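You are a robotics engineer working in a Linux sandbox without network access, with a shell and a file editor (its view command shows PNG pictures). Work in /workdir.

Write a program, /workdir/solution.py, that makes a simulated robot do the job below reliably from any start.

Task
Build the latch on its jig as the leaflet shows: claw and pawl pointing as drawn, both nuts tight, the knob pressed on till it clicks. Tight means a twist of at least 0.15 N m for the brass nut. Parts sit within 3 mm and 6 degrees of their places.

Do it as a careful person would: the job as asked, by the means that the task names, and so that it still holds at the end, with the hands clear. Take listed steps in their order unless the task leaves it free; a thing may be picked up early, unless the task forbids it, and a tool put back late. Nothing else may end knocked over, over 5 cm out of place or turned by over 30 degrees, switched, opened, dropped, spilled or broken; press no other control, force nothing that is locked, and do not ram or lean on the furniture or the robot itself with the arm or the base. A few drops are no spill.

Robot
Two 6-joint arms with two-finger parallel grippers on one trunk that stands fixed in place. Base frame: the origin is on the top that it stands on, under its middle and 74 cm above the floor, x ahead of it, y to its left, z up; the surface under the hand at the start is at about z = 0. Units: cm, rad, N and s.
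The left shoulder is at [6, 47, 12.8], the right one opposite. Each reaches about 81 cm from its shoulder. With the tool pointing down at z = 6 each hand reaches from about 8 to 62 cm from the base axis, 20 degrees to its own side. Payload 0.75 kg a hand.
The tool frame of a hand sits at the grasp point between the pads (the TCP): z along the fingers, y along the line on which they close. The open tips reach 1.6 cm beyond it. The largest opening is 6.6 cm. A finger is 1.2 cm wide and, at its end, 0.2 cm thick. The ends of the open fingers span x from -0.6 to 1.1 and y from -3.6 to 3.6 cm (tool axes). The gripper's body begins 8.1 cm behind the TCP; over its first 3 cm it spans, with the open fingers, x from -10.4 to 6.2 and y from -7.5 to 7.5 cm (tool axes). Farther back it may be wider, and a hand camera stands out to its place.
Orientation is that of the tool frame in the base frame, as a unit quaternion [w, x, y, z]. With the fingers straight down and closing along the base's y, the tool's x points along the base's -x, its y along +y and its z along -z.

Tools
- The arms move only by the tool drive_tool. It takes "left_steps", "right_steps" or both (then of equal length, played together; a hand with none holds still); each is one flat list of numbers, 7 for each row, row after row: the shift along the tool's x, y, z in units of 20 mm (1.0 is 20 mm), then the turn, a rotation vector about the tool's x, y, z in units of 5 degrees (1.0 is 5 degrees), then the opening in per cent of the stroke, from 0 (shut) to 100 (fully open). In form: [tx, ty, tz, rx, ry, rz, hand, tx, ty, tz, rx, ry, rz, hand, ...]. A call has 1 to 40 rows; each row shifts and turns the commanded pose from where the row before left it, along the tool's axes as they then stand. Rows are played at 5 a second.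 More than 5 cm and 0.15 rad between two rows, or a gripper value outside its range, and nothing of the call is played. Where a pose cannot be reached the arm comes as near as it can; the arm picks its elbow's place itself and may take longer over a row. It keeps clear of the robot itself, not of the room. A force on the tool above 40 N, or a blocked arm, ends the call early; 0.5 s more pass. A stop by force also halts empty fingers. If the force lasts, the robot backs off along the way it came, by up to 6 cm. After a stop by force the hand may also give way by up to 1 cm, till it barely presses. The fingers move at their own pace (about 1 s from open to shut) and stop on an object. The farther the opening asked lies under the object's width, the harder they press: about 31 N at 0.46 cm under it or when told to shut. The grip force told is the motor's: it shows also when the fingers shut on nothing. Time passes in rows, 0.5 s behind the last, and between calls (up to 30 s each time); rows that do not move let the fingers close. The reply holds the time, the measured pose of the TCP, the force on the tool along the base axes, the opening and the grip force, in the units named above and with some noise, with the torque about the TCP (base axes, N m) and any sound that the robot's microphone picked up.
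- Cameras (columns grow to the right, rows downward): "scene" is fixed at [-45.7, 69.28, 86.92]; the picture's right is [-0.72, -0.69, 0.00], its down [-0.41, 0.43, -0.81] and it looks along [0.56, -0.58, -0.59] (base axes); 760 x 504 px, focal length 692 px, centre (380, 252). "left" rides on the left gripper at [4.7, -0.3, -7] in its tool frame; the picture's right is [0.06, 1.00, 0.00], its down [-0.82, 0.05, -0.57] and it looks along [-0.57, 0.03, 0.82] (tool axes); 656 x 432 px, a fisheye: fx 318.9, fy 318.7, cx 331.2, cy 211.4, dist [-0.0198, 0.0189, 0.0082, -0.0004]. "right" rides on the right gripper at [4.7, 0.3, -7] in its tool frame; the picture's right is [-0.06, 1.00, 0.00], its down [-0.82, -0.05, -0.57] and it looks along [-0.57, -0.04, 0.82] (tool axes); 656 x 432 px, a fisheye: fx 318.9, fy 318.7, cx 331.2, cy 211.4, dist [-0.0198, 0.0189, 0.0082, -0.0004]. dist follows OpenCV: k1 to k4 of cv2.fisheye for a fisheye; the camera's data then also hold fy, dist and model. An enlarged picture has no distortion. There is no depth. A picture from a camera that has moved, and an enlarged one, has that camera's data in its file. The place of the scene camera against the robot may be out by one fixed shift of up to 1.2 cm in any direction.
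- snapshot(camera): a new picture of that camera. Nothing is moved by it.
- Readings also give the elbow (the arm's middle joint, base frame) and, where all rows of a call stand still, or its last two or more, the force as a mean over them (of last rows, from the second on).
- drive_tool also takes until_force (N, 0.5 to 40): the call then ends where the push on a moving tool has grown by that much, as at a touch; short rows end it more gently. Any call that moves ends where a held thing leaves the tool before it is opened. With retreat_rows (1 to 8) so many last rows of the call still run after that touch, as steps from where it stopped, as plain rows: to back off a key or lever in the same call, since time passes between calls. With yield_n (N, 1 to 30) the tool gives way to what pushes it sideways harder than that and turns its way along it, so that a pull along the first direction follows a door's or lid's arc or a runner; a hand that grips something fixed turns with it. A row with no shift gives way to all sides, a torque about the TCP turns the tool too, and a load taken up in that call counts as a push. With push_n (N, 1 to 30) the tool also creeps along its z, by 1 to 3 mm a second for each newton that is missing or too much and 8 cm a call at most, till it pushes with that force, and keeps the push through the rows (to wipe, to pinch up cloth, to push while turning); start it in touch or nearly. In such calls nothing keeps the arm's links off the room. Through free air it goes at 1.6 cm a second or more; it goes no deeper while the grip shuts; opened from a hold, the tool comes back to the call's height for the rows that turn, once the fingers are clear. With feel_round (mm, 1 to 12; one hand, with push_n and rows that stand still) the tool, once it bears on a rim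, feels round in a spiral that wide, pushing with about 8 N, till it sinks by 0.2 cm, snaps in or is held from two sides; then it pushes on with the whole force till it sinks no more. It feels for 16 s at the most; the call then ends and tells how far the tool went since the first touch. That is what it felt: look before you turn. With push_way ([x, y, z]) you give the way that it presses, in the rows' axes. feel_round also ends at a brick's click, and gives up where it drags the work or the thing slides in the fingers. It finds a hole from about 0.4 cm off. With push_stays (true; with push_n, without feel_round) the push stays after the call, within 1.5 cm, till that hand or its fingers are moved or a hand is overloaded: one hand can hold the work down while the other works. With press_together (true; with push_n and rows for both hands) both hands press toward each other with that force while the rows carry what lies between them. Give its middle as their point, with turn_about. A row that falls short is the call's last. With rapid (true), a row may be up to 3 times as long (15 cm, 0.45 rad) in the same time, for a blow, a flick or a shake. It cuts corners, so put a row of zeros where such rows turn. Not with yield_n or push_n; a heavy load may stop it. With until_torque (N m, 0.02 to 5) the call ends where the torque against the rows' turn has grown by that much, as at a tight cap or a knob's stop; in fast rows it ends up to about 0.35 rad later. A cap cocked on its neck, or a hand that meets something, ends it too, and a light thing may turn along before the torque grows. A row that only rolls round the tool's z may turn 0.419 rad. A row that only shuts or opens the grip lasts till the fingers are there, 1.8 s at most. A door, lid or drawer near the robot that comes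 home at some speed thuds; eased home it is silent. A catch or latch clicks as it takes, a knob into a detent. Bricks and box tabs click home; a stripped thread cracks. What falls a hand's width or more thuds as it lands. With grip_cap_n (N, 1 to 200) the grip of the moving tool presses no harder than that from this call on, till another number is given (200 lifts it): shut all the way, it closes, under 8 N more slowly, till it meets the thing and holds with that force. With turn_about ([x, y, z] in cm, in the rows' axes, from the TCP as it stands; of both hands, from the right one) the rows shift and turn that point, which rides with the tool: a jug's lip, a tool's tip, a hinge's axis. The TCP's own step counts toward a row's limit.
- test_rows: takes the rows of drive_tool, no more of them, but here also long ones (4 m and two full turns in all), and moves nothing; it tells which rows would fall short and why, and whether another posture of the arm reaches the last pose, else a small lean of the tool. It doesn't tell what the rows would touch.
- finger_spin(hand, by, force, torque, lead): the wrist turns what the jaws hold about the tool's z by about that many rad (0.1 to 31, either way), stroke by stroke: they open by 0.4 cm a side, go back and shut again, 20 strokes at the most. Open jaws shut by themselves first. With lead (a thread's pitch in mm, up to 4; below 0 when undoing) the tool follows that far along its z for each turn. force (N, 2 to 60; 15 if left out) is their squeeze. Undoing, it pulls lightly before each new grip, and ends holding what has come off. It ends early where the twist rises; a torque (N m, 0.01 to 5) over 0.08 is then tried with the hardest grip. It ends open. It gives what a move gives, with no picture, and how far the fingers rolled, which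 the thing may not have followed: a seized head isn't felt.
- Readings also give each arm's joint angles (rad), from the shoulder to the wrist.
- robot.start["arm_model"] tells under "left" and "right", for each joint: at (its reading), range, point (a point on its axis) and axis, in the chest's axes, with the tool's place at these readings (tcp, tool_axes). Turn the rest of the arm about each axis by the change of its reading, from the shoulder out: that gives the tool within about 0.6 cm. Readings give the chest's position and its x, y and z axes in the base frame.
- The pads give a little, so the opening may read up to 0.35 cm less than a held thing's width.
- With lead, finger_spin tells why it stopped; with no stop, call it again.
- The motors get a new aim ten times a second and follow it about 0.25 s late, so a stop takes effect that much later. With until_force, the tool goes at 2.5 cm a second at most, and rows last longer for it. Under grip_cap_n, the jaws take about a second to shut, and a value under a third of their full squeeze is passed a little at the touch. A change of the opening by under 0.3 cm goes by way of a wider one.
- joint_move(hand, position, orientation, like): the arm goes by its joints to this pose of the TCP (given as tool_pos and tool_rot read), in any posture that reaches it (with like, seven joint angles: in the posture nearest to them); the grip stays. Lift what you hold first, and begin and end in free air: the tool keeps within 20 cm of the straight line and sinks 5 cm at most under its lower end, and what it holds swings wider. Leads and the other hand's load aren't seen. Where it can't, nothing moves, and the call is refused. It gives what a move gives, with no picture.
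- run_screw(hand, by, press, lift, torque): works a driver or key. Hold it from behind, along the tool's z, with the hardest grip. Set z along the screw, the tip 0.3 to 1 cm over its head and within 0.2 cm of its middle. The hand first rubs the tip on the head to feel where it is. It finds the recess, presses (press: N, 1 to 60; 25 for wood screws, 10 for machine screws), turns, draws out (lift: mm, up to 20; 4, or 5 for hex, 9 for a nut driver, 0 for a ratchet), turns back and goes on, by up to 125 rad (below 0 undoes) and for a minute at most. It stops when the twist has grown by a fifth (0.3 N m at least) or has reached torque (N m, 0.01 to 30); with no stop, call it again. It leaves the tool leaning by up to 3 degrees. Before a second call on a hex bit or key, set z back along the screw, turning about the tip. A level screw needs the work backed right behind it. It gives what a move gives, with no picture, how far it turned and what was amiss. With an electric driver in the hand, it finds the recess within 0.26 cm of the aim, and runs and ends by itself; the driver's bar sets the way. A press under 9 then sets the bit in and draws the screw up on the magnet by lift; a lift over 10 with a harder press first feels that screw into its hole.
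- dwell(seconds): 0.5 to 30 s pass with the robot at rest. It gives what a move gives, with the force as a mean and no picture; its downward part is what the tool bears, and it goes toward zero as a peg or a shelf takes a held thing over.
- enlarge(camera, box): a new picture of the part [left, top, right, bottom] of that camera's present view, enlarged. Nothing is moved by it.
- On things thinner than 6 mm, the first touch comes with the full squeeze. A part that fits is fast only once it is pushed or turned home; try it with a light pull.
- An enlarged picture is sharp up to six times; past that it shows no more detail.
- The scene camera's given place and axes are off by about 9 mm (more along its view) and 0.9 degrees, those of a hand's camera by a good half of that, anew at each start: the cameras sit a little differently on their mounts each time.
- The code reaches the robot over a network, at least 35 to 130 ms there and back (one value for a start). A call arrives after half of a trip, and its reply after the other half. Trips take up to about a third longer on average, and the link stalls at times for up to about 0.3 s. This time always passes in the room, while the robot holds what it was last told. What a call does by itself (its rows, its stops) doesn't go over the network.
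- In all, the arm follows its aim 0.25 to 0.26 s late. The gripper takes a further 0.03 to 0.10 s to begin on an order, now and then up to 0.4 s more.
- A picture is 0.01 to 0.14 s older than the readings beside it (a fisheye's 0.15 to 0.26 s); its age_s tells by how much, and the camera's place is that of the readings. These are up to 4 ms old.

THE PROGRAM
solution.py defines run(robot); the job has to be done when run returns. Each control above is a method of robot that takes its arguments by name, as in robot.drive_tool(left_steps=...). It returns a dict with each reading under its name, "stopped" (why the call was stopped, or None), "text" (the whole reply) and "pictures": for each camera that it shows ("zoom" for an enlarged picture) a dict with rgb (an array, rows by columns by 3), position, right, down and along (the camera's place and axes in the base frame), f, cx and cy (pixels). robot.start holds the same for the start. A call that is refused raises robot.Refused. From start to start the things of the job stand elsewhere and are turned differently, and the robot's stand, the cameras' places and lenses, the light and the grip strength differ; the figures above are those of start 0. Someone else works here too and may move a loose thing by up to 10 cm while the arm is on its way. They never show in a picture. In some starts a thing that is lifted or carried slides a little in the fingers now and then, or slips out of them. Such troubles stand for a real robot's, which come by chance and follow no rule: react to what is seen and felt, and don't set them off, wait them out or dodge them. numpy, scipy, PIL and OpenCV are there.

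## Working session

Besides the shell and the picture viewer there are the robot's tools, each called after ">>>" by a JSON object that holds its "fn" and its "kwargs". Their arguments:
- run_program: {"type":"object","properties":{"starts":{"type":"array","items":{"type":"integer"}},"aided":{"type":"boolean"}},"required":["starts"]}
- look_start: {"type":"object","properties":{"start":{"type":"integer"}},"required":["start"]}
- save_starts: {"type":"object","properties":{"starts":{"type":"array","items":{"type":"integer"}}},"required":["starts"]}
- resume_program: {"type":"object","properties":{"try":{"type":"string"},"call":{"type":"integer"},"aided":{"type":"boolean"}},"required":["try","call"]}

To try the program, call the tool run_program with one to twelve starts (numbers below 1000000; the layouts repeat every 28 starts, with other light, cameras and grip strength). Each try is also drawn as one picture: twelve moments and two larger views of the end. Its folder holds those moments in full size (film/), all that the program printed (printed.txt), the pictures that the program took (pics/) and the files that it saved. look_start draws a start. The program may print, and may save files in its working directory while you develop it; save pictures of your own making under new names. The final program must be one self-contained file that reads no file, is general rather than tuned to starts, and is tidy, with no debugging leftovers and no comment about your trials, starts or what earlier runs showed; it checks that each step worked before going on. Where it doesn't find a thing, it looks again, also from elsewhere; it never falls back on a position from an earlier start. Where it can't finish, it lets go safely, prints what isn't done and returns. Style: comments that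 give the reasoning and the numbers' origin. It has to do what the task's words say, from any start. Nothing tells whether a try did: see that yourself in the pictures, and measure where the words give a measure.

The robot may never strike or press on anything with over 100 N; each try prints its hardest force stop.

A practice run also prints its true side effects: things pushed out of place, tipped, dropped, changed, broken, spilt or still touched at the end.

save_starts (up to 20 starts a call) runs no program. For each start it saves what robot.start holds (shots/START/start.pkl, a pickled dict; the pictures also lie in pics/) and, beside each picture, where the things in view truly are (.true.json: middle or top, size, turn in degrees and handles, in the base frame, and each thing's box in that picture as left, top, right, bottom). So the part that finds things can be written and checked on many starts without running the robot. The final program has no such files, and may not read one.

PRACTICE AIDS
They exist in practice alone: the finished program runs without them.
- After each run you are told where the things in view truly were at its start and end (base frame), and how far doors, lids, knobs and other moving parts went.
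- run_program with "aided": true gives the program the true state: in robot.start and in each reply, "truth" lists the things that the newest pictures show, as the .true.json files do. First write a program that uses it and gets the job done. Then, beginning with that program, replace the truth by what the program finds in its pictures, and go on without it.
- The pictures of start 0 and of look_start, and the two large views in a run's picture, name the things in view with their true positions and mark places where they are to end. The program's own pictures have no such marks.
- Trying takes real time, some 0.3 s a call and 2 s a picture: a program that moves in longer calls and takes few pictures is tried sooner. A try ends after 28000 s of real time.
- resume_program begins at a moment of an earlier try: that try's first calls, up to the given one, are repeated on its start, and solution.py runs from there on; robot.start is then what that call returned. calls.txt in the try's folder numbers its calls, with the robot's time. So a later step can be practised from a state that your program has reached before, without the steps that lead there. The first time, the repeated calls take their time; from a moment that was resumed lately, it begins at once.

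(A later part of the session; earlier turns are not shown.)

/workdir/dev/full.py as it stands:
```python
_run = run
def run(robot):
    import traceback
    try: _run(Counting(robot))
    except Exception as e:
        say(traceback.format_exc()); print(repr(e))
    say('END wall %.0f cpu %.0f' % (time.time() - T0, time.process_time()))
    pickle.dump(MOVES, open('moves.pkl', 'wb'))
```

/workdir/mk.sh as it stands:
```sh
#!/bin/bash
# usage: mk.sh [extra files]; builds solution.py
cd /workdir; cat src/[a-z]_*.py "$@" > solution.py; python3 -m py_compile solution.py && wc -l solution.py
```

```bash
cd /workdir; awk '/PLAN left bolt/{f=1} f' runs/040_start310/log.txt | grep -v "creep\| jig ok" | cut -c1-170 | head -75; awk '/DROP/{f=1} f' runs/040_start300/log.txt | grep -v "creep\| jig ok" | cut -c1-170 | head -24
```

```text
  102 PLAN left bolt left 0.98 0.11 0.02
  117   v14 l bolt ok sup 0.96 shown 1.00 sur 2 [-0.99 -1.3   1.06] [-0.32  0.04  2.08] post 0.96 | true [ 3.6  0.4 -0.5] yaw -0 tilt 0
  117 refound 1.63
  121   v15 l bolt ok sup 0.95 shown 1.00 sur 1 [-0.18  0.29  0.27] [-0.01  0.13 -0.03] post 0.94 | true [ 3.7  0.2 -0.6] yaw -0 tilt 0
  127 grip bolt 9.30 10.80 [ 0.36 -0.66  0.56  0.01  0.   -0.  ]
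  130   v16 l bolt ok sup 0.90 shown 0.60 sur 2 [-0.07  1.07  0.28] [ 0.11 -0.12 -0.47] post 0.90 | true [ 3.6  0.5 -0.8] yaw -0 tilt 1
  142   v17 l bolt ok sup 0.89 shown 0.59 sur 6 [-0.45 -0.24  0.01] [ 0.5  -0.5   1.34] post 0.83 | true [ 1.8 -0.1 -0.2] yaw -2 tilt 0
  146   v18 l bolt ok sup 0.90 shown 0.60 sur 1 [0.11 0.04 0.1 ] [-0.1   0.12  1.59] post 0.87 | true [ 2.2 -0.6 -0.6] yaw -3 tilt 1
  149 miss [0.44]
  150 miss [0.1]
  151 miss [1.26]
  152 miss [0.68]
  155   v19 l bolt ok sup 0.88 shown 0.62 sur 2 [ 0.11 -0.29  0.12] [ 0.15 -0.04 -1.46] post 0.87 | true [ 2.6 -0.9 -0.1] yaw -2 tilt 1
  158 miss [0.28]
  160 miss [0.81]
  160 miss [0.45]
  162 down 8.38 [ 0.66 -0.69  0.32] [0.8 0.3 2. ]
  163 down 6.38 [ 0.96 -1.03  1.32] [-0.2  1.   7.2]
  164 down 3.88 [ 0.78 -1.43  3.61] [ 1.   0.9 11.9]
  165   v20 l bolt ok sup 0.88 shown 0.59 sur 1 [-0.22  0.25 -0.01] [-0.13 -0.39  0.76] post 0.88 | true [ 2.3 -0.3 -0.6] yaw -2 tilt 1
  165 heights [7.88]
  171   v21 l bolt ok sup 0.88 shown 0.60 sur 0 [ 0.02 -0.16  0.09] [-0.11  0.    0.  ] post 0.84 | true [ 2.2 -0.7  0.3] yaw -2 tilt 1
  173 miss [1.19]
  174 miss [1.09]
  175 miss [1.37]
  176 miss [1.46]
  179   v22 l bolt ok sup 0.91 shown 0.61 sur 0 [-0.01 -0.08 -0.04] [ 0.02 -0.11 -0.07] post 0.90 | true [ 2.2 -0.7 -0.2] yaw -2 tilt 1
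  181 miss [0.5]
  182 miss [0.4]
  183 miss [1.33]
  184 miss [1.29]
  187   v23 l bolt ok sup 0.90 shown 0.60 sur 0 [0.03 0.02 0.13] [-0.06  0.17  0.11] post 0.87 | true [ 2.6 -0.4 -0.3] yaw -2 tilt 1
  189 miss [1.48]
  190 miss [1.1]
  191 miss [0.9]
  192 down 8.38 [-2.49 -0.68 -0.75] [-2.   2.3  3. ]
  193 down 6.38 [-2.17 -1.24  1.25] [0.2 2.6 7. ]
  194 down 3.88 [-1.9  -1.26  3.75] [-2.8  3.   8.4]
  195   v24 l bolt ok sup 0.91 shown 0.59 sur 0 [0.04 0.18 0.09] [ 0.04 -0.22 -0.24] post 0.88 | true [ 1.8  0.1 -0.5] yaw -2 tilt 1
  195 heights [8.86]
  199   v25 l bolt ok sup 0.88 shown 0.60 sur 1 [ 0.07 -0.1  -0.07] [0.08 0.23 0.74] post 0.86 | true [ 2.6 -0.6 -0. ] yaw -3 tilt 1
  203 miss [2.1]
  204 miss [0.68]
  205 miss [1.43]
  206 miss [1.33]
  209   v26 l bolt ok sup 0.87 shown 0.62 sur 2 [-0.23 -0.21  0.05] [ 0.11 -0.17 -1.22] post 0.86 | true [ 1.8  0.2 -0.2] yaw -2 tilt 1
  212 miss [2.54]
  213 miss [1.51]
  214 miss [1.11]
  215 down 8.38 [-0.75  0.5  -0.37] [ 2.4 -2.3  0.5]
  216 down 6.38 [-0.81  0.58  1.02] [ 1.5 -1.   0.8]
  218 down 3.88 [-0.13  0.74  1.32] [ 1.6 -0.9  0.3]
  219 down 0.00 [0.17 0.57 4.7 ] [-0.5  1.   2.7]
  220   v27 l bolt ok sup 0.92 shown 0.61 sur 0 [0.05 0.13 0.23] [-0.26  0.15 -0.02] post 0.89 | true [ 2.1 -0.8  0. ] yaw -2 tilt 1
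  220 heights [6.29]
  224   v28 l bolt ok sup 0.90 shown 0.61 sur 1 [ 0.04 -0.14 -0.08] [0.15 0.12 0.46] post 0.88 | true [ 1.8 -0.  -0.6] yaw -2 tilt 1
  227 miss [2.68]
  228 miss [2.15]
  229 miss [0.35]
  230 down 8.38 [0.63 1.17 1.35] [-0.5 -0.2  1.9]
  231 down 6.38 [1.03 0.82 1.54] [ 0.1 -0.2  6.4]
  232 down 3.88 [1.28 0.27 3.74] [ 0.2 -0.1 10.8]
  233   v29 l bolt ok sup 0.88 shown 0.61 sur 0 [-0.09  0.19 -0.01] [ 0.73 -0.33  0.68] post 0.86 | true [ 3.  -0.3 -0.5] yaw -2 tilt 0
  233 heights [7.85]
  240   v30 l bolt ok sup 0.91 shown 0.61 sur 1 [-0.03 -0.21  0.11] [ 0.24 -0.05 -0.88] post 0.90 | true [ 2.7  0.  -0.6] yaw -1 tilt 1
  242 miss [1.04]
  243 miss [1.07]
  244 miss [1.86]
  245 miss [1.91]
  248   v31 l bolt ok sup 0.87 shown 0.61 sur 1 [-0.14  0.03 -0.13] [-0.08 -0.25  0.3 ] post 0.86 | true [ 2.5 -0.7 -0.3] yaw -1 tilt 1
  252 miss [2.72]
  253 miss [2.2]
  254 miss [1.88]
  255 miss [1.62]
  256 down 8.38 [ 1.11 -1.06  0.2 ] [ 0.3 -0.7  1.7]
  252 DROP bolt from [-29.     7.99  80.45]
  256 RECOVER Missing('the bolt is lost from sight')
  274 STRAYED bolt 0.47 0.86
  274   v24 r bolt ok sup 0.86 shown 0.95 sur 16 [12.08 -3.84  5.09] [ 0.11 -0.58 -1.05] post 0.86 | true [ 0.2 -2.6  1.9] yaw -1 tilt 0
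  274 PLAN left bolt right 1.14 0.11 0.03
  285   v25 r bolt ok sup 0.96 shown 0.90 sur 1 [-0.8  -0.08  1.27] [-0.05  0.12 -0.98] post 0.95 | true [ 0.9 -2.5  0.8] yaw 0 tilt 0
  285 refound 1.07
  288   v26 r bolt ok sup 0.95 shown 0.91 sur 3 [-0.18 -0.52 -0.05] [ 0.05  0.21 -0.  ] post 0.95 | true [ 0.9 -2.2  1. ] yaw 0 tilt 0
  294 grip bolt 18.00 10.80 [ 0.88  0.22  1.84  0.   -0.   -0.  ]
  296 RECOVER Trouble('the fingers did not close well on the bolt')
  299 PLAN left bolt right 1.06 0.11 0.02
  306   v27 r bolt ok sup 0.87 shown 0.98 sur 1 [0.31 1.66 0.56] [-0.06  0.06 -0.75] post 0.85 | true [ 1.6 -1.7  0.8] yaw -14 tilt 0
  306 refound 1.54
  311 STRAYED bolt 0.86 0.91
  311   v28 r bolt ok sup 0.91 shown 0.98 sur 1 [-0.09  0.16  0.49] [ 0.02 -0.06 -6.75] post 0.90 | true [ 1.6 -1.8  0.6] yaw -8 tilt 0
  318 grip bolt 9.60 10.80 [ 0.47 -0.93  0.81  0.01  0.01 -0.  ]
  321   v29 r bolt ok sup 0.90 shown 0.66 sur 4 [-0.87 -1.17  0.73] [-0.98 -0.1  -5.74] post 0.86 | true [ 0.4 -1.6  0.4] yaw -3 tilt 1
  324   v30 r bolt ok sup 0.87 shown 0.67 sur 1 [-0.14  0.21  0.42] [ 0.01  0.02 -2.59] post 0.85 | true [ 0.9 -2.5  0.3] yaw -0 tilt 1
  330   v31 r bolt ok sup 0.86 shown 0.66 sur 0 [-0.07  0.07  0.23] [ 0.08  0.08 -0.55] post 0.85 | true [ 0.5 -2.1  0.9] yaw 0 tilt 1
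  335 miss [0.4]
  336 miss [0.68]
  337 miss [0.49]
  338 down 8.40 [-0.03  0.94  0.52] [1.4 0.1 1.5]
  339 down 6.40 [0.02 0.95 0.63] [0.8 1.1 1.1]
```

```bash
cd /workdir; ./mk.sh dev/log.py dev/full.py; cat dev/sum.py; df -h /workdir | tail -1
```

```text
2424 solution.py
import sys,glob,re
for f in sorted(sum((glob.glob('/workdir/runs/%s_*/log.txt'%r) for r in sys.argv[1:]),[])):
    L=open(f).read().split('\n')
    print('==',f.split('/')[3], L[-2][:80])
    tw=[];cur=None;att=0;atts=[]
    for i,l in enumerate(L):
        if ' tighten ' in l:
            t=float(re.search(r'\[(.*?)\]',l)[1].split()[2]); cur=max(cur or 0,t)
        elif cur is not None and '! call' not in l: tw.append(cur); cur=None
        if ' heights ' in l: pass
        if re.search(r'creep 9.5',l): att+=1
        if 'CHECKPOINT' in l: atts.append(att); att=0
        if re.search('RECOVER|RELAY|STRAIGHTEN|FAILED|REFUSED|heard|thud|crack',l) or ('! call' in l and 'torque' not in l and 'twist' not in l): print('   ',l[:210])
    print('    twist',tw,'attempts',atts[1:])
/dev/vda        252G  8.7G   73G  11% /
```

>>> {"fn": "run_program", "kwargs": {"starts": [248,249,250,251,252,253,254,255,256,257,258,259]}}

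```text
start 248: the program ran to its end; ended at 1145 s after 642 calls; force stops 0; side effects: none; picture: runs/041_start248/film.png
truly, at the start (base frame, cm): latch bracket middle [39.3, 26.4, 1.1], turned 70.0 degrees; pivot bolt middle [9.8, 6.4, 1.8], turned -52.0 degrees; pivot bolt middle [23.7, 20.0, 1.8], turned 102.0 degrees; forked claw middle [46.5, 8.9, 0.4], turned 108.0 degrees; latch pawl middle [25.1, -22.5, 1.0], turned -146.0 degrees; cover strap middle [38.7, -12.6, 1.4], turned -67.0 degrees; brass nut middle [23.8, -38.7, 0.8], turned 40.0 degrees; brass nut middle [27.3, 2.7, 0.8], turned -137.0 degrees; release knob middle [8.2, -8.9, 1.3], turned 97.0 degrees; bracket rest middle [43.5, 18.6, 0.6], turned -72.0 degrees; strap rest middle [38.7, -12.6, 0.6], turned -67.0 degrees; leaflet middle [61.5, 6.7, 13.3], turned -92.0 degrees
truly, at the end (base frame, cm): latch bracket middle [38.5, 3.0, 4.1], turned -90.0 degrees; pivot bolt middle [38.3, -0.7, 4.0], turned 147.0 degrees; pivot bolt middle [37.6, 6.1, 4.0], turned -94.0 degrees; forked claw middle [36.6, -0.6, 3.7], turned -89.0 degrees; latch pawl middle [39.0, 5.2, 4.3], turned -88.0 degrees; cover strap middle [38.0, 2.7, 4.3], turned 95.0 degrees; brass nut middle [38.3, -0.7, 5.3], turned 1.0 degrees; brass nut middle [37.6, 6.1, 5.3], turned -118.0 degrees; release knob middle [40.3, 8.0, 5.4], turned 143.0 degrees; bracket rest middle [43.5, 18.6, 0.6], turned -72.0 degrees; strap rest middle [38.7, -12.6, 0.6], turned -67.0 degrees

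start 249: the program ran to its end; ended at 1114 s after 607 calls; force stops 0; side effects: none; picture: runs/041_start249/film.png
truly, at the start (base frame, cm): latch bracket middle [30.0, 19.3, 2.3], turned 139.0 degrees; pivot bolt middle [29.2, 1.3, 1.8], turned -17.0 degrees; pivot bolt middle [41.1, 7.7, 1.8], turned 64.0 degrees; forked claw middle [42.5, -20.8, 0.4], turned -135.0 degrees; latch pawl middle [18.3, -21.9, 1.0], turned -148.0 degrees; cover strap middle [45.1, -36.4, 1.4], turned -74.0 degrees; brass nut middle [47.6, 3.5, 0.8], turned 153.0 degrees; brass nut middle [39.1, -26.8, 0.8], turned 110.0 degrees; release knob middle [51.2, -31.6, 1.3], turned 156.0 degrees; bracket rest middle [28.1, 16.5, 0.6], turned -83.0 degrees; strap rest middle [45.1, -36.4, 0.6], turned -74.0 degrees; leaflet middle [62.4, -7.0, 13.3], turned -90.0 degrees
truly, at the end (base frame, cm): latch bracket middle [38.4, -6.9, 4.1], turned -89.0 degrees; pivot bolt middle [37.6, -3.9, 4.0], turned -94.0 degrees; pivot bolt middle [38.3, -10.7, 4.0], turned 146.0 degrees; forked claw middle [36.6, -10.5, 3.7], turned -89.0 degrees; latch pawl middle [38.9, -4.9, 4.3], turned -89.0 degrees; cover strap middle [37.9, -7.3, 4.3], turned -84.0 degrees; brass nut middle [38.3, -10.7, 5.3], turned 111.0 degrees; brass nut middle [37.6, -3.9, 5.3], turned -151.0 degrees; release knob middle [40.3, -2.0, 5.4], turned 128.0 degrees; strap rest middle [45.0, -36.4, 0.6], turned -74.0 degrees; bracket rest middle [28.1, 16.5, 0.6], turned -83.0 degrees

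start 250: the program ran to its end; ended at 1291 s after 838 calls; force stops 0; side effects: none; picture: runs/041_start250/film.png
truly, at the start (base frame, cm): latch bracket middle [21.7, 23.3, 1.1], turned 22.0 degrees; pivot bolt middle [38.1, 7.8, 1.8], turned -142.0 degrees; pivot bolt middle [6.3, 18.9, 1.8], turned -36.0 degrees; forked claw middle [26.9, -21.3, 0.4], turned 151.0 degrees; latch pawl middle [24.2, -11.8, 1.0], turned 28.0 degrees; cover strap middle [34.8, -22.0, 1.4], turned -96.0 degrees; brass nut middle [33.0, 19.2, 0.8], turned -44.0 degrees; brass nut middle [8.9, -12.2, 0.8], turned -54.0 degrees; release knob middle [14.3, -8.8, 1.3], turned 23.0 degrees; bracket rest middle [28.3, 30.4, 0.6], turned -80.0 degrees; leaflet middle [51.8, -2.1, 13.3], turned -89.0 degrees; strap rest middle [34.8, -22.0, 0.6], turned -96.0 degrees
truly, at the end (base frame, cm): latch bracket middle [28.4, 3.0, 4.1], turned -89.0 degrees; pivot bolt middle [28.3, -0.7, 4.0], turned 86.0 degrees; pivot bolt middle [27.6, 6.1, 4.0], turned -34.0 degrees; forked claw middle [26.6, -0.6, 3.7], turned -90.0 degrees; latch pawl middle [28.9, 5.1, 4.3], turned -90.0 degrees; cover strap middle [27.9, 2.7, 4.3], turned -84.0 degrees; brass nut middle [27.6, 6.1, 5.3], turned -166.0 degrees; brass nut middle [28.3, -0.7, 5.3], turned 18.0 degrees; release knob middle [30.4, 7.9, 5.4], turned 22.0 degrees; bracket rest middle [28.3, 30.4, 0.6], turned -80.0 degrees; strap rest middle [34.7, -22.1, 0.6], turned -96.0 degrees

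start 251: the program ran to its end; ended at 1002 s after 557 calls; force stops 0; side effects: none; picture: runs/041_start251/film.png
truly, at the start (base frame, cm): latch bracket middle [40.2, 9.1, 1.1], turned 158.0 degrees; pivot bolt middle [24.3, -16.3, 1.8], turned -2.0 degrees; pivot bolt middle [32.2, -20.0, 1.8], turned 133.0 degrees; forked claw middle [38.6, -54.3, 0.4], turned -69.0 degrees; latch pawl middle [29.7, -38.0, 1.0], turned -103.0 degrees; cover strap middle [43.1, -31.0, 1.4], turned -83.0 degrees; brass nut middle [22.4, -23.2, 0.8], turned 104.0 degrees; brass nut middle [24.9, -0.1, 0.8], turned 3.0 degrees; release knob middle [45.4, -20.0, 1.3], turned -75.0 degrees; bracket rest middle [38.0, 20.0, 0.6], turned -90.0 degrees; strap rest middle [43.1, -31.0, 0.6], turned -83.0 degrees
truly, at the end (base frame, cm): latch bracket middle [38.4, -7.0, 4.1], turned -89.0 degrees; pivot bolt middle [37.6, -3.9, 4.0], turned 86.0 degrees; forked claw middle [36.6, -10.5, 3.7], turned -91.0 degrees; latch pawl middle [38.9, -4.9, 4.3], turned -88.0 degrees; cover strap middle [38.0, -7.3, 4.3], turned 96.0 degrees; brass nut middle [37.6, -3.9, 5.3], turned -130.0 degrees; brass nut middle [38.3, -10.7, 5.3], turned -14.0 degrees; release knob middle [40.3, -2.0, 5.4], turned -134.0 degrees; strap rest middle [43.0, -31.1, 0.6], turned -83.0 degrees; bracket rest middle [38.0, 20.0, 0.6], turned -90.0 degrees

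start 252: the program ran to its end; ended at 1066 s after 586 calls; force stops 0; side effects: none; picture: runs/041_start252/film.png
truly, at the start (base frame, cm): latch bracket middle [25.8, 19.0, 1.1], turned 108.0 degrees; pivot bolt middle [5.5, -15.6, 1.8], turned -75.0 degrees; pivot bolt middle [22.3, -0.7, 1.8], turned -101.0 degrees; forked claw middle [45.8, -20.4, 0.4], turned 140.0 degrees; latch pawl middle [55.2, -42.1, 1.0], turned 31.0 degrees; cover strap middle [39.3, -32.3, 1.4], turned -122.0 degrees; brass nut middle [30.5, -19.6, 0.8], turned -53.0 degrees; brass nut middle [11.7, -6.0, 0.8], turned 22.0 degrees; release knob middle [30.5, 6.9, 1.3], turned 43.0 degrees; bracket rest middle [38.0, 20.0, 0.6], turned -90.0 degrees; strap rest middle [39.3, -32.3, 0.6], turned -122.0 degrees; leaflet middle [61.7, -8.9, 13.3], turned -90.0 degrees
truly, at the end (base frame, cm): latch bracket middle [38.4, -7.0, 4.1], turned -89.0 degrees; pivot bolt middle [37.6, -3.9, 4.0], turned 146.0 degrees; pivot bolt middle [38.3, -10.7, 4.0], turned -155.0 degrees; forked claw middle [36.6, -10.5, 3.7], turned -90.0 degrees; latch pawl middle [38.9, -4.9, 4.3], turned -90.0 degrees; cover strap middle [37.9, -7.3, 4.3], turned -84.0 degrees; brass nut middle [37.6, -3.9, 5.3], turned -135.0 degrees; brass nut middle [38.3, -10.7, 5.3], turned -35.0 degrees; release knob middle [40.4, -2.1, 5.4], turned 14.0 degrees; strap rest middle [39.2, -32.3, 0.6], turned -122.0 degrees; bracket rest middle [38.0, 20.0, 0.6], turned -90.0 degrees

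start 253: the program ran to its end; ended at 1080 s after 575 calls; force stops 0; side effects: none; picture: runs/041_start253/film.png
truly, at the start (base frame, cm): latch bracket middle [30.5, 33.9, 1.1], turned -171.0 degrees; pivot bolt middle [41.3, -15.9, 1.8], turned 2.0 degrees; pivot bolt middle [18.9, 1.9, 1.8], turned 74.0 degrees; forked claw middle [45.7, -23.6, 0.4], turned 145.0 degrees; latch pawl middle [29.2, -14.5, 1.0], turned 56.0 degrees; cover strap middle [36.4, -25.1, 1.4], turned -102.0 degrees; brass nut middle [27.7, 11.3, 0.8], turned -60.0 degrees; brass nut middle [20.4, -36.7, 0.8], turned -14.0 degrees; release knob middle [49.2, -30.1, 1.3], turned 106.0 degrees; bracket rest middle [35.0, 25.1, 0.6], turned -64.0 degrees; strap rest middle [36.4, -25.1, 0.6], turned -102.0 degrees; leaflet middle [61.0, -4.9, 13.3], turned -91.0 degrees
truly, at the end (base frame, cm): latch bracket middle [38.4, -2.0, 4.1], turned -89.0 degrees; pivot bolt middle [38.3, -5.7, 4.0], turned 86.0 degrees; pivot bolt middle [37.6, 1.1, 4.0], turned 146.0 degrees; forked claw middle [36.6, -5.6, 3.7], turned -89.0 degrees; latch pawl middle [38.9, 0.1, 4.3], turned -91.0 degrees; cover strap middle [37.9, -2.3, 4.3], turned -84.0 degrees; brass nut middle [37.6, 1.1, 5.3], turned 179.0 degrees; brass nut middle [38.3, -5.7, 5.3], turned -111.0 degrees; release knob middle [40.4, 2.9, 5.4], turned 62.0 degrees; bracket rest middle [34.8, 25.2, 0.6], turned -65.0 degrees; strap rest middle [36.3, -25.2, 0.6], turned -102.0 degrees

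start 254: the program ran to its end; ended at 1660 s after 897 calls; force stops 0; side effects: none; picture: runs/041_start254/film.png
truly, at the start (base frame, cm): latch bracket middle [36.8, 29.7, 1.7], turned -7.0 degrees; pivot bolt middle [20.4, 12.3, 1.8], turned -38.0 degrees; pivot bolt middle [15.1, 15.7, 1.8], turned 108.0 degrees; forked claw middle [25.1, 4.3, 0.4], turned -99.0 degrees; latch pawl middle [29.8, -16.9, 1.0], turned -9.0 degrees; cover strap middle [44.4, -23.2, 1.4], turned -91.0 degrees; brass nut middle [44.9, -4.4, 0.8], turned 179.0 degrees; brass nut middle [37.0, -5.8, 0.8], turned 167.0 degrees; release knob middle [38.2, -11.8, 1.3], turned -146.0 degrees; bracket rest middle [35.2, 21.2, 0.6], turned -73.0 degrees; leaflet middle [59.6, 6.8, 13.3], turned -90.0 degrees; strap rest middle [44.4, -23.2, 0.6], turned -91.0 degrees
truly, at the end (base frame, cm): latch bracket middle [38.5, 8.1, 4.1], turned -89.0 degrees; pivot bolt middle [37.6, 11.1, 4.0], turned 86.0 degrees; pivot bolt middle [38.3, 4.3, 4.0], turned 85.0 degrees; forked claw middle [36.6, 4.5, 3.7], turned -91.0 degrees; latch pawl middle [38.9, 10.1, 4.3], turned -91.0 degrees; cover strap middle [37.9, 7.7, 4.3], turned 96.0 degrees; brass nut middle [38.3, 4.3, 5.3], turned 65.0 degrees; brass nut middle [37.6, 11.1, 5.3], turned 95.0 degrees; release knob middle [40.4, 12.9, 5.4], turned -86.0 degrees; bracket rest middle [35.2, 21.1, 0.6], turned -74.0 degrees; strap rest middle [44.4, -23.2, 0.6], turned -92.0 degrees

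start 255: the program ran to its end; ended at 1042 s after 675 calls; force stops 0; side effects: none; picture: runs/041_start255/film.png
truly, at the start (base frame, cm): latch bracket middle [15.6, 1.8, 1.4], turned -52.0 degrees; pivot bolt middle [20.7, -26.0, 1.8], turned -74.0 degrees; pivot bolt middle [42.1, -22.7, 1.8], turned -16.0 degrees; forked claw middle [16.6, -36.9, 0.4], turned -96.0 degrees; latch pawl middle [27.7, -34.6, 1.0], turned 99.0 degrees; cover strap middle [38.9, -31.7, 1.4], turned -73.0 degrees; brass nut middle [31.9, 9.6, 0.8], turned 32.0 degrees; brass nut middle [47.9, -36.0, 0.8], turned -68.0 degrees; release knob middle [26.9, -26.7, 1.3], turned -166.0 degrees; bracket rest middle [23.7, 5.9, 0.6], turned -78.0 degrees; strap rest middle [38.9, -31.7, 0.6], turned -73.0 degrees; leaflet middle [57.1, -9.4, 13.3], turned -88.0 degrees
truly, at the end (base frame, cm): latch bracket middle [33.5, -12.0, 4.1], turned -91.0 degrees; pivot bolt middle [32.6, -8.9, 4.0], turned 146.0 degrees; pivot bolt middle [33.3, -15.7, 4.0], turned -155.0 degrees; forked claw middle [31.6, -15.5, 3.7], turned -91.0 degrees; latch pawl middle [33.9, -9.9, 4.3], turned -92.0 degrees; cover strap middle [32.9, -12.3, 4.3], turned -84.0 degrees; brass nut middle [33.3, -15.7, 5.3], turned -60.0 degrees; brass nut middle [32.6, -8.9, 5.3], turned 98.0 degrees; release knob middle [35.5, -7.2, 5.4], turned 105.0 degrees; strap rest middle [38.8, -31.8, 0.6], turned -72.0 degrees; leaflet middle [57.1, -9.4, 13.3], turned -88.0 degrees

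start 256: the program ran to its end; ended at 1193 s after 620 calls; force stops 0; side effects: none; picture: runs/041_start256/film.png
truly, at the start (base frame, cm): latch bracket middle [35.3, 29.9, 2.3], turned 170.0 degrees; pivot bolt middle [35.7, -13.7, 1.8], turned -112.0 degrees; pivot bolt middle [36.8, 14.4, 1.8], turned 59.0 degrees; forked claw middle [47.7, -32.6, 0.4], turned 172.0 degrees; latch pawl middle [36.1, -41.4, 1.0], turned 138.0 degrees; cover strap middle [32.3, -30.8, 1.4], turned -67.0 degrees; brass nut middle [10.1, 9.7, 0.8], turned -78.0 degrees; brass nut middle [45.3, -17.6, 0.8], turned 67.0 degrees; release knob middle [43.5, 8.7, 1.3], turned 101.0 degrees; bracket rest middle [32.5, 30.1, 0.6], turned -108.0 degrees; leaflet middle [62.4, -2.0, 13.3], turned -90.0 degrees; strap rest middle [32.3, -30.8, 0.6], turned -67.0 degrees
truly, at the end (base frame, cm): latch bracket middle [38.5, -1.9, 4.1], turned -90.0 degrees; pivot bolt middle [38.3, -5.7, 4.0], turned -95.0 degrees; pivot bolt middle [37.6, 1.1, 4.0], turned 26.0 degrees; forked claw middle [36.6, -5.5, 3.7], turned -91.0 degrees; latch pawl middle [38.9, 0.1, 4.3], turned -90.0 degrees; cover strap middle [37.9, -2.3, 4.3], turned -84.0 degrees; brass nut middle [37.6, 1.1, 5.3], turned 162.0 degrees; brass nut middle [38.3, -5.7, 5.3], turned -159.0 degrees; release knob middle [40.4, 3.0, 5.4], turned -168.0 degrees; bracket rest middle [32.5, 30.1, 0.6], turned -108.0 degrees; strap rest middle [32.2, -30.8, 0.6], turned -67.0 degrees

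start 257: the program ran to its end; ended at 1158 s after 632 calls; force stops 0; side effects: none; picture: runs/041_start257/film.png
truly, at the start (base frame, cm): latch bracket middle [28.5, 0.5, 1.6], turned -33.0 degrees; pivot bolt middle [20.5, 22.7, 1.8], turned 49.0 degrees; pivot bolt middle [39.0, 20.2, 1.8], turned -95.0 degrees; forked claw middle [23.3, -19.6, 0.4], turned -131.0 degrees; latch pawl middle [34.8, -30.5, 1.0], turned 42.0 degrees; cover strap middle [44.8, -18.9, 1.4], turned -113.0 degrees; brass nut middle [41.1, 15.2, 0.8], turned -69.0 degrees; brass nut middle [42.0, -8.8, 0.8], turned -142.0 degrees; release knob middle [26.7, 21.9, 1.3], turned -32.0 degrees; bracket rest middle [38.0, 30.0, 0.6], turned -90.0 degrees; strap rest middle [44.8, -18.9, 0.6], turned -113.0 degrees; leaflet middle [61.5, 4.2, 13.3], turned -93.0 degrees
truly, at the end (base frame, cm): latch bracket middle [38.6, 3.0, 4.1], turned -91.0 degrees; pivot bolt middle [37.6, 6.1, 4.0], turned -34.0 degrees; pivot bolt middle [38.3, -0.7, 4.0], turned -34.0 degrees; forked claw middle [36.6, -0.6, 3.7], turned -91.0 degrees; latch pawl middle [38.9, 5.1, 4.3], turned -90.0 degrees; cover strap middle [37.9, 2.7, 4.3], turned 95.0 degrees; brass nut middle [37.6, 6.1, 5.3], turned -37.0 degrees; brass nut middle [38.3, -0.7, 5.3], turned 33.0 degrees; release knob middle [40.4, 7.9, 5.4], turned -138.0 degrees; bracket rest middle [38.0, 30.0, 0.6], turned -90.0 degrees; strap rest middle [44.8, -19.0, 0.6], turned -113.0 degrees

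start 258: the program ran to its end; ended at 1259 s after 796 calls; force stops 0; side effects: none; picture: runs/041_start258/film.png
truly, at the start (base frame, cm): latch bracket middle [19.9, 9.2, 1.8], turned -116.0 degrees; pivot bolt middle [10.2, -4.2, 1.8], turned -18.0 degrees; pivot bolt middle [32.2, -6.8, 1.8], turned -62.0 degrees; forked claw middle [20.0, -49.7, 0.4], turned -22.0 degrees; latch pawl middle [24.3, -21.1, 1.0], turned -175.0 degrees; cover strap middle [22.9, -37.7, 1.4], turned -92.0 degrees; brass nut middle [5.4, -17.5, 0.8], turned 114.0 degrees; brass nut middle [30.9, -0.4, 0.8], turned 172.0 degrees; release knob middle [8.4, -13.2, 1.3], turned 112.0 degrees; leaflet middle [47.4, -7.0, 13.3], turned -90.0 degrees; bracket rest middle [16.5, 15.2, 0.6], turned -60.0 degrees; strap rest middle [22.9, -37.7, 0.6], turned -92.0 degrees
truly, at the end (base frame, cm): latch bracket middle [23.4, -6.9, 4.1], turned -90.0 degrees; pivot bolt middle [23.3, -10.7, 4.0], turned 145.0 degrees; pivot bolt middle [22.6, -3.9, 4.0], turned -154.0 degrees; forked claw middle [21.6, -10.5, 3.7], turned -89.0 degrees; latch pawl middle [23.9, -4.9, 4.3], turned -89.0 degrees; cover strap middle [22.9, -7.3, 4.3], turned 96.0 degrees; brass nut middle [22.6, -3.9, 5.3], turned 130.0 degrees; brass nut middle [23.3, -10.7, 5.3], turned 135.0 degrees; release knob middle [25.3, -2.1, 5.4], turned -128.0 degrees; strap rest middle [22.8, -37.7, 0.6], turned -92.0 degrees; bracket rest middle [16.4, 15.2, 0.6], turned -60.0 degrees; leaflet middle [47.4, -7.0, 13.3], turned -90.0 degrees

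start 259: the program ran to its end; ended at 1428 s after 825 calls; force stops 0; side effects: none; picture: runs/041_start259/film.png
truly, at the start (base frame, cm): latch bracket middle [21.3, 10.9, 1.1], turned -50.0 degrees; pivot bolt middle [34.8, 3.8, 1.8], turned 23.0 degrees; pivot bolt middle [46.3, -10.5, 1.8], turned -155.0 degrees; forked claw middle [28.8, -29.4, 0.4], turned -172.0 degrees; latch pawl middle [44.5, -44.4, 1.0], turned -70.0 degrees; cover strap middle [40.3, -22.4, 1.4], turned -99.0 degrees; brass nut middle [42.1, 4.8, 0.8], turned -164.0 degrees; brass nut middle [19.3, -16.5, 0.8], turned 171.0 degrees; release knob middle [45.9, -22.3, 1.3], turned -175.0 degrees; bracket rest middle [30.9, 17.8, 0.6], turned -91.0 degrees; strap rest middle [40.3, -22.4, 0.6], turned -99.0 degrees; leaflet middle [61.1, -7.4, 13.3], turned -86.0 degrees
truly, at the end (base frame, cm): latch bracket middle [38.5, -7.0, 4.1], turned -90.0 degrees; pivot bolt middle [38.3, -10.7, 4.0], turned -94.0 degrees; pivot bolt middle [37.6, -3.9, 4.0], turned 149.0 degrees; forked claw middle [36.6, -10.5, 3.7], turned -91.0 degrees; latch pawl middle [38.9, -4.8, 4.3], turned -88.0 degrees; cover strap middle [37.9, -7.3, 4.3], turned 96.0 degrees; brass nut middle [38.3, -10.7, 5.3], turned 166.0 degrees; brass nut middle [37.6, -3.9, 5.3], turned -143.0 degrees; release knob middle [40.3, -1.9, 5.4], turned -100.0 degrees; strap rest middle [40.2, -22.4, 0.6], turned -99.0 degrees; bracket rest middle [30.9, 17.8, 0.6], turned -91.0 degrees
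```

```bash
cd /workdir; python3 dev/sum.py 041
```

```text
== 041_start248  1145 END wall 1666 cpu 242
     1130   ! call 633 drive_tool None | left joints allow a turn about the tool's z of: [4.887, -1.047] / heard: snap
    twist [0.32, 0.36] attempts [2, 5, 2, 2, 1, 1, 2, 1, 2]
== 041_start249  1114 END wall 1748 cpu 301
      787 RELAY right nut left 1.13 0.11 [205.   0.   0.] 0.01 0.00
     1094   ! call 598 drive_tool None | right joints allow a turn about the tool's z of: [5.76, -0.349] / heard: snap
    twist [0.38, 0.28] attempts [1, 5, 1, 2, 1, 1, 1, 2, 1]
== 041_start250  1291 END wall 1839 cpu 278
     1209 RECOVER Trouble('the knob does not go in')
     1277   ! call 831 drive_tool None | left joints allow a turn about the tool's z of: [4.014, -2.094] / heard: snap
    twist [0.44, 0.39] attempts [2, 5, 1, 3, 1, 1, 1, 6, 13]
== 041_start251  1002 END wall 1461 cpu 205
      982   ! call 547 drive_tool None | right joints allow a turn about the tool's z of: [5.76, -0.349] / heard: snap
    twist [0.3, 0.48] attempts [4, 2, 2, 1, 1, 2, 1, 2, 1]
== 041_start252  1066 END wall 1554 cpu 233
      140 RECOVER Missing('the bolt is lost from sight')
     1049   ! call 577 drive_tool None | right joints allow a turn about the tool's z of: [5.236, -0.698] / heard: snap
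    twist [0.29, 0.36] attempts [4, 2, 2, 1, 1, 1, 3, 1, 1]
== 041_start253  1080 END wall 1613 cpu 235
     1062   ! call 566 drive_tool None | right joints allow a turn about the tool's z of: [5.585, -0.349] / heard: snap
    twist [0.42, 0.3] attempts [1, 3, 2, 1, 1, 1, 1, 2, 3]
== 041_start254  1660 END wall 2163 cpu 413
      267 RECOVER Trouble('the right bolt does not sit right')
      296 RECOVER Missing('the bolt is lost from sight')
      360 RECOVER Missing('the bolt is lost from sight')
     1040 RELAY left nut right 0.91 0.11 [205.   0.   0.] 0.02 0.00
     1062 RECOVER Missing('the nut is lost from sight')
     1084 RELAY left nut right 0.63 0.00 [205.   0.   0.] 0.01 0.00
     1338 RELAY right nut right 0.78 0.00 [205.   0.   0.] 0.02 0.00
     1644   ! call 888 drive_tool None | left joints allow a turn about the tool's z of: [1.396, -4.538] / heard: snap
    twist [0.31, 0.33] attempts [1, 6, 1, 2, 1, 3, 1, 1, 1]
== 041_start255  1042 END wall 1459 cpu 181
      573   ! call 352 drive_tool None | right hand out of reach, approached as far as the arm can: row 1 (row 1: the arm can't take that pose from this posture; short by 0.0 cm and 0.052 rad) / right joints allow 
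      626 STRAIGHTEN pawl 3.42
      652 STRAIGHTEN pawl 5.65
      751 RELAY right nut left 0.63 0.00 [180. -25.   0.] 0.00 0.00
      960   ! call 633 drive_tool None | right hand out of reach, approached as far as the arm can: row 1 (row 1: the arm can't take that pose from this posture; short by 0.0 cm and 0.052 rad) / right joints allow 
     1028   ! call 668 drive_tool None | right joints allow a turn about the tool's z of: [5.585, -0.524] / heard: snap
    twist [0.39, 0.4, 0.44] attempts [1, 1, 1, 1, 1, 1, 1, 1, 1]
== 041_start256  1193 END wall 1745 cpu 266
      291   ! call 119 drive_tool stopped in row 17 (left hand): the held thing left the tool; the commanded pose is now the measured one | left joints allow a turn about the tool's z of: [4.538, -1.396] / stopped 
      291 RECOVER Missing('the bracket is lost from sight')
      329 RECOVER Missing('the bracket is lost from sight')
      912   ! call 461 drive_tool stopped in row 10 (right hand): the held thing left the tool; the commanded pose is now the measured one | right joints allow a turn about the tool's z of: [5.236, -0.698] / stoppe
      912 RECOVER Missing('the nut is lost from sight')
     1176   ! call 611 drive_tool None | left joints allow a turn about the tool's z of: [0.524, -5.411] / heard: snap
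    twist [0.38, 0.41] attempts [1, 2, 3, 1, 2, 1, 1, 1, 1]
== 041_start257  1158 END wall 1642 cpu 228
      481 STRAIGHTEN pawl 4.25
     1141   ! call 623 drive_tool None | left joints allow a turn about the tool's z of: [0.349, -5.585] / heard: snap
    twist [0.38, 0.3] attempts [3, 3, 3, 4, 1, 2, 1, 2, 1]
== 041_start258  1259 END wall 1884 cpu 329
      583 RELAY claw right 1.22 0.11 [118.76  13.36   0.  ] 0.01 0.00
     1168   ! call 739 drive_tool None | right hand out of reach, approached as far as the arm can: row 1 (row 1: the arm can't take that pose from this posture; short by 0.0 cm and 0.052 rad) / right joints allow 
     1244   ! call 788 drive_tool None | right joints allow a turn about the tool's z of: [3.142, -2.793] / heard: snap
    twist [0.34, 0.37] attempts [3, 9, 1, 1, 1, 1, 2, 1, 1]
== 041_start259  1428 END wall 1925 cpu 333
      318 RELAY bracket left 1.48 0.00 [175.26  46.55   0.  ] 1.91 0.00
      895 STRAIGHTEN pawl -3.62
      928 STRAIGHTEN pawl 3.59
      972 STRAIGHTEN pawl 6.97
     1089 RELAY right nut left 0.74 0.11 [205.   0.   0.] 0.01 0.00
     1412   ! call 817 drive_tool None | right joints allow a turn about the tool's z of: [5.585, -0.349] / heard: snap
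    twist [0.39, 0.43, 0.41] attempts [1, 5, 1, 2, 1, 4, 1, 2, 3]
```

```bash
cd /workdir; awk '$1>=235 && $1<=440' runs/041_start254/log.txt | grep -v "creep\| jig ok" | cut -c1-170 | head -60; echo ======; awk '$1>=285 && $1<=380' runs/041_start256/log.txt | grep -v "creep\| jig ok" | cut -c1-170 | head -30
```

```text
  235 miss [1.03]
  239   v26 l jig NO sup 0.36 shown 0.58 sur 1 [-0.02 -0.   -0.35] [-0.04  0.   -0.12]  
  239 STRAYED bolt 0.62 0.80
  239   v26 l bolt ok sup 0.80 shown 0.67 sur 2 [-0.06  1.62 -0.86] [ 0.07 -0.09 -0.33] post 0.78 
  243 miss [2.02]
  244 miss [1.49]
  245 miss [0.19]
  246 down 8.40 [ 0.09 -0.23  1.54] [0.4 0.8 2. ]
  248 down 6.40 [ 0.29  0.06 -0.5 ] [-2.7  4.1  0.7]
  249 down 3.90 [-0.01 -0.24  1.7 ] [-0.2 -0.4  2.9]
  250 down 0.00 [ 0.41 -0.97  3.69] [ 1.  -1.6  7.8]
  251   v27 l bolt ok sup 0.78 shown 0.62 sur 6 [-0.18 -1.18  0.84] [ 0.21 -0.64  2.06] post 0.74 
  251 heights [4.54]
  251 before release [  0.75  -0.78   4.54   0.31   0.9  -57.87]
  259 STRAYED bolt 0.48 0.61
  259   v28 l bolt ok sup 0.61 shown 1.00 sur 3 [ 0.79 -0.44 12.09] [-3.02 -1.33 -0.05] post 0.55 
  259 INSPECT right bolt [1.42 1.11] [11.77] 3.30 -0.06
  267 STRAYED bolt 0.59 0.66
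  267   v29 l bolt ok sup 0.66 shown 1.00 sur 5 [ 1.56 -3.19  9.86] [11.44  1.6  -0.99] post 0.63 
  267 INSPECT right bolt [0.94 2.18] [22.] 8.48 -1.45
  267 RECOVER Trouble('the right bolt does not sit right')
  267 PLAN right bolt left 0.95 0.11 0.15
  287 STRAYED bolt 0.69 0.75
  287   v30 l bolt ok sup 0.75 shown 1.00 sur 3 [-3.6  -3.65 -5.81] [ 4.65 -5.11  1.35] post 0.74 
  287 refound 7.06
  296   v31 l bolt NO sup 0.60 shown 1.00 sur 1 [-1.38 -0.95 -0.93] [ 0.06 -0.01 -0.08]  
  296 RECOVER Missing('the bolt is lost from sight')
  306   v32 l bolt NO sup 0.62 shown 1.00 sur 4 [-1.14 -3.49 10.08] [ 6.78 -5.97 -0.77]  
  314   v33 l bolt NO sup 0.47 shown 0.59 sur 2 [-1.52 -2.47 -6.94] [ 7.29 -2.18  0.45]  
  332 STRAYED bolt 0.57 0.72
  332   v34 r bolt ok sup 0.72 shown 0.74 sur 3 [-2.77  0.17 -4.56] [-9.56  0.44 -5.6 ] post 0.73 
  332 PLAN right bolt left 2.39 0.44 0.16
  352   v35 l bolt ok sup 0.75 shown 0.73 sur 1 [-0.06  1.13  1.82] [ 0.07  0.13 -1.67] post 0.74 
  352 refound 1.60
  360   v36 l bolt NO sup 0.54 shown 0.66 sur 6 [-3.05  2.77  0.25] [ -0.15   0.11 -13.31]  
  360 RECOVER Missing('the bolt is lost from sight')
  369   v37 l bolt NO sup 0.63 shown 0.43 sur 5 [ 5.73 -0.66 -6.34] [ 6.98 -5.5  -0.49]  
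  376   v38 l bolt NO sup 0.57 shown 0.46 sur 4 [ 3.01  1.05 -9.73] [ 5.99  7.55 -3.47]  
  391   v39 r bolt NO sup 0.59 shown 0.56 sur 6 [-5.36  4.72 -1.84] [-3.49  3.14 -1.66]  
  398   v40 r bolt NO sup 0.58 shown 0.51 sur 10 [-6.27 -1.45 -7.97] [ -3.25 -17.15   8.53]  
======
  291   ! call 119 drive_tool stopped in row 17 (left hand): the held thing left the tool; the commanded pose is now the measured one | left joints allow a turn about the
  291 RECOVER Missing('the bracket is lost from sight')
  301 patch bracket 0.00 6.00 0.92 1.00
  301   v32 l bracket ok sup 0.93 shown 1.00 sur 0 [ 0.09  0.1  -0.72] [0.47 0.1  0.08] post 0.92 
  301 patch bracket rest 0.00 0.00 0.90 0.85
  301   v32 l bracket rest ok sup 0.89 shown 0.84 sur 0 [ 0.14  0.82 -1.68] [ 0.06 -0.02 -0.08] post 0.89 
  308   v33 l bracket ok sup 0.81 shown 1.00 sur 2 [-0.57 -1.    0.99] [-0.37 -0.37 -0.21] post 0.81 
  308 PLAN bracket right 2.64 1.00 0.20
  329   v34 r bracket NO sup 0.27 shown 0.64 sur 20 [-21.69  19.53   0.92] [ 0.23 -0.   -7.97]  
  329 RECOVER Missing('the bracket is lost from sight')
  357 patch bracket 0.00 6.00 0.93 1.00
  357   v35 l bracket ok sup 0.94 shown 1.00 sur 0 [-0.03 -0.   -0.4 ] [ 0.38 -0.08 -0.02] post 0.93 
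  363   v36 l bracket ok sup 0.85 shown 1.00 sur 1 [-0.29 -0.49  0.39] [-0.95  0.04 -0.03] post 0.84 
  363 PLAN bracket right 2.06 1.00 0.21
  380   v37 r bracket ok sup 0.90 shown 0.78 sur 0 [ 0.98  0.12 -0.19] [-0.12 -0.15  0.05] post 0.91 
  380 refound 0.78
```

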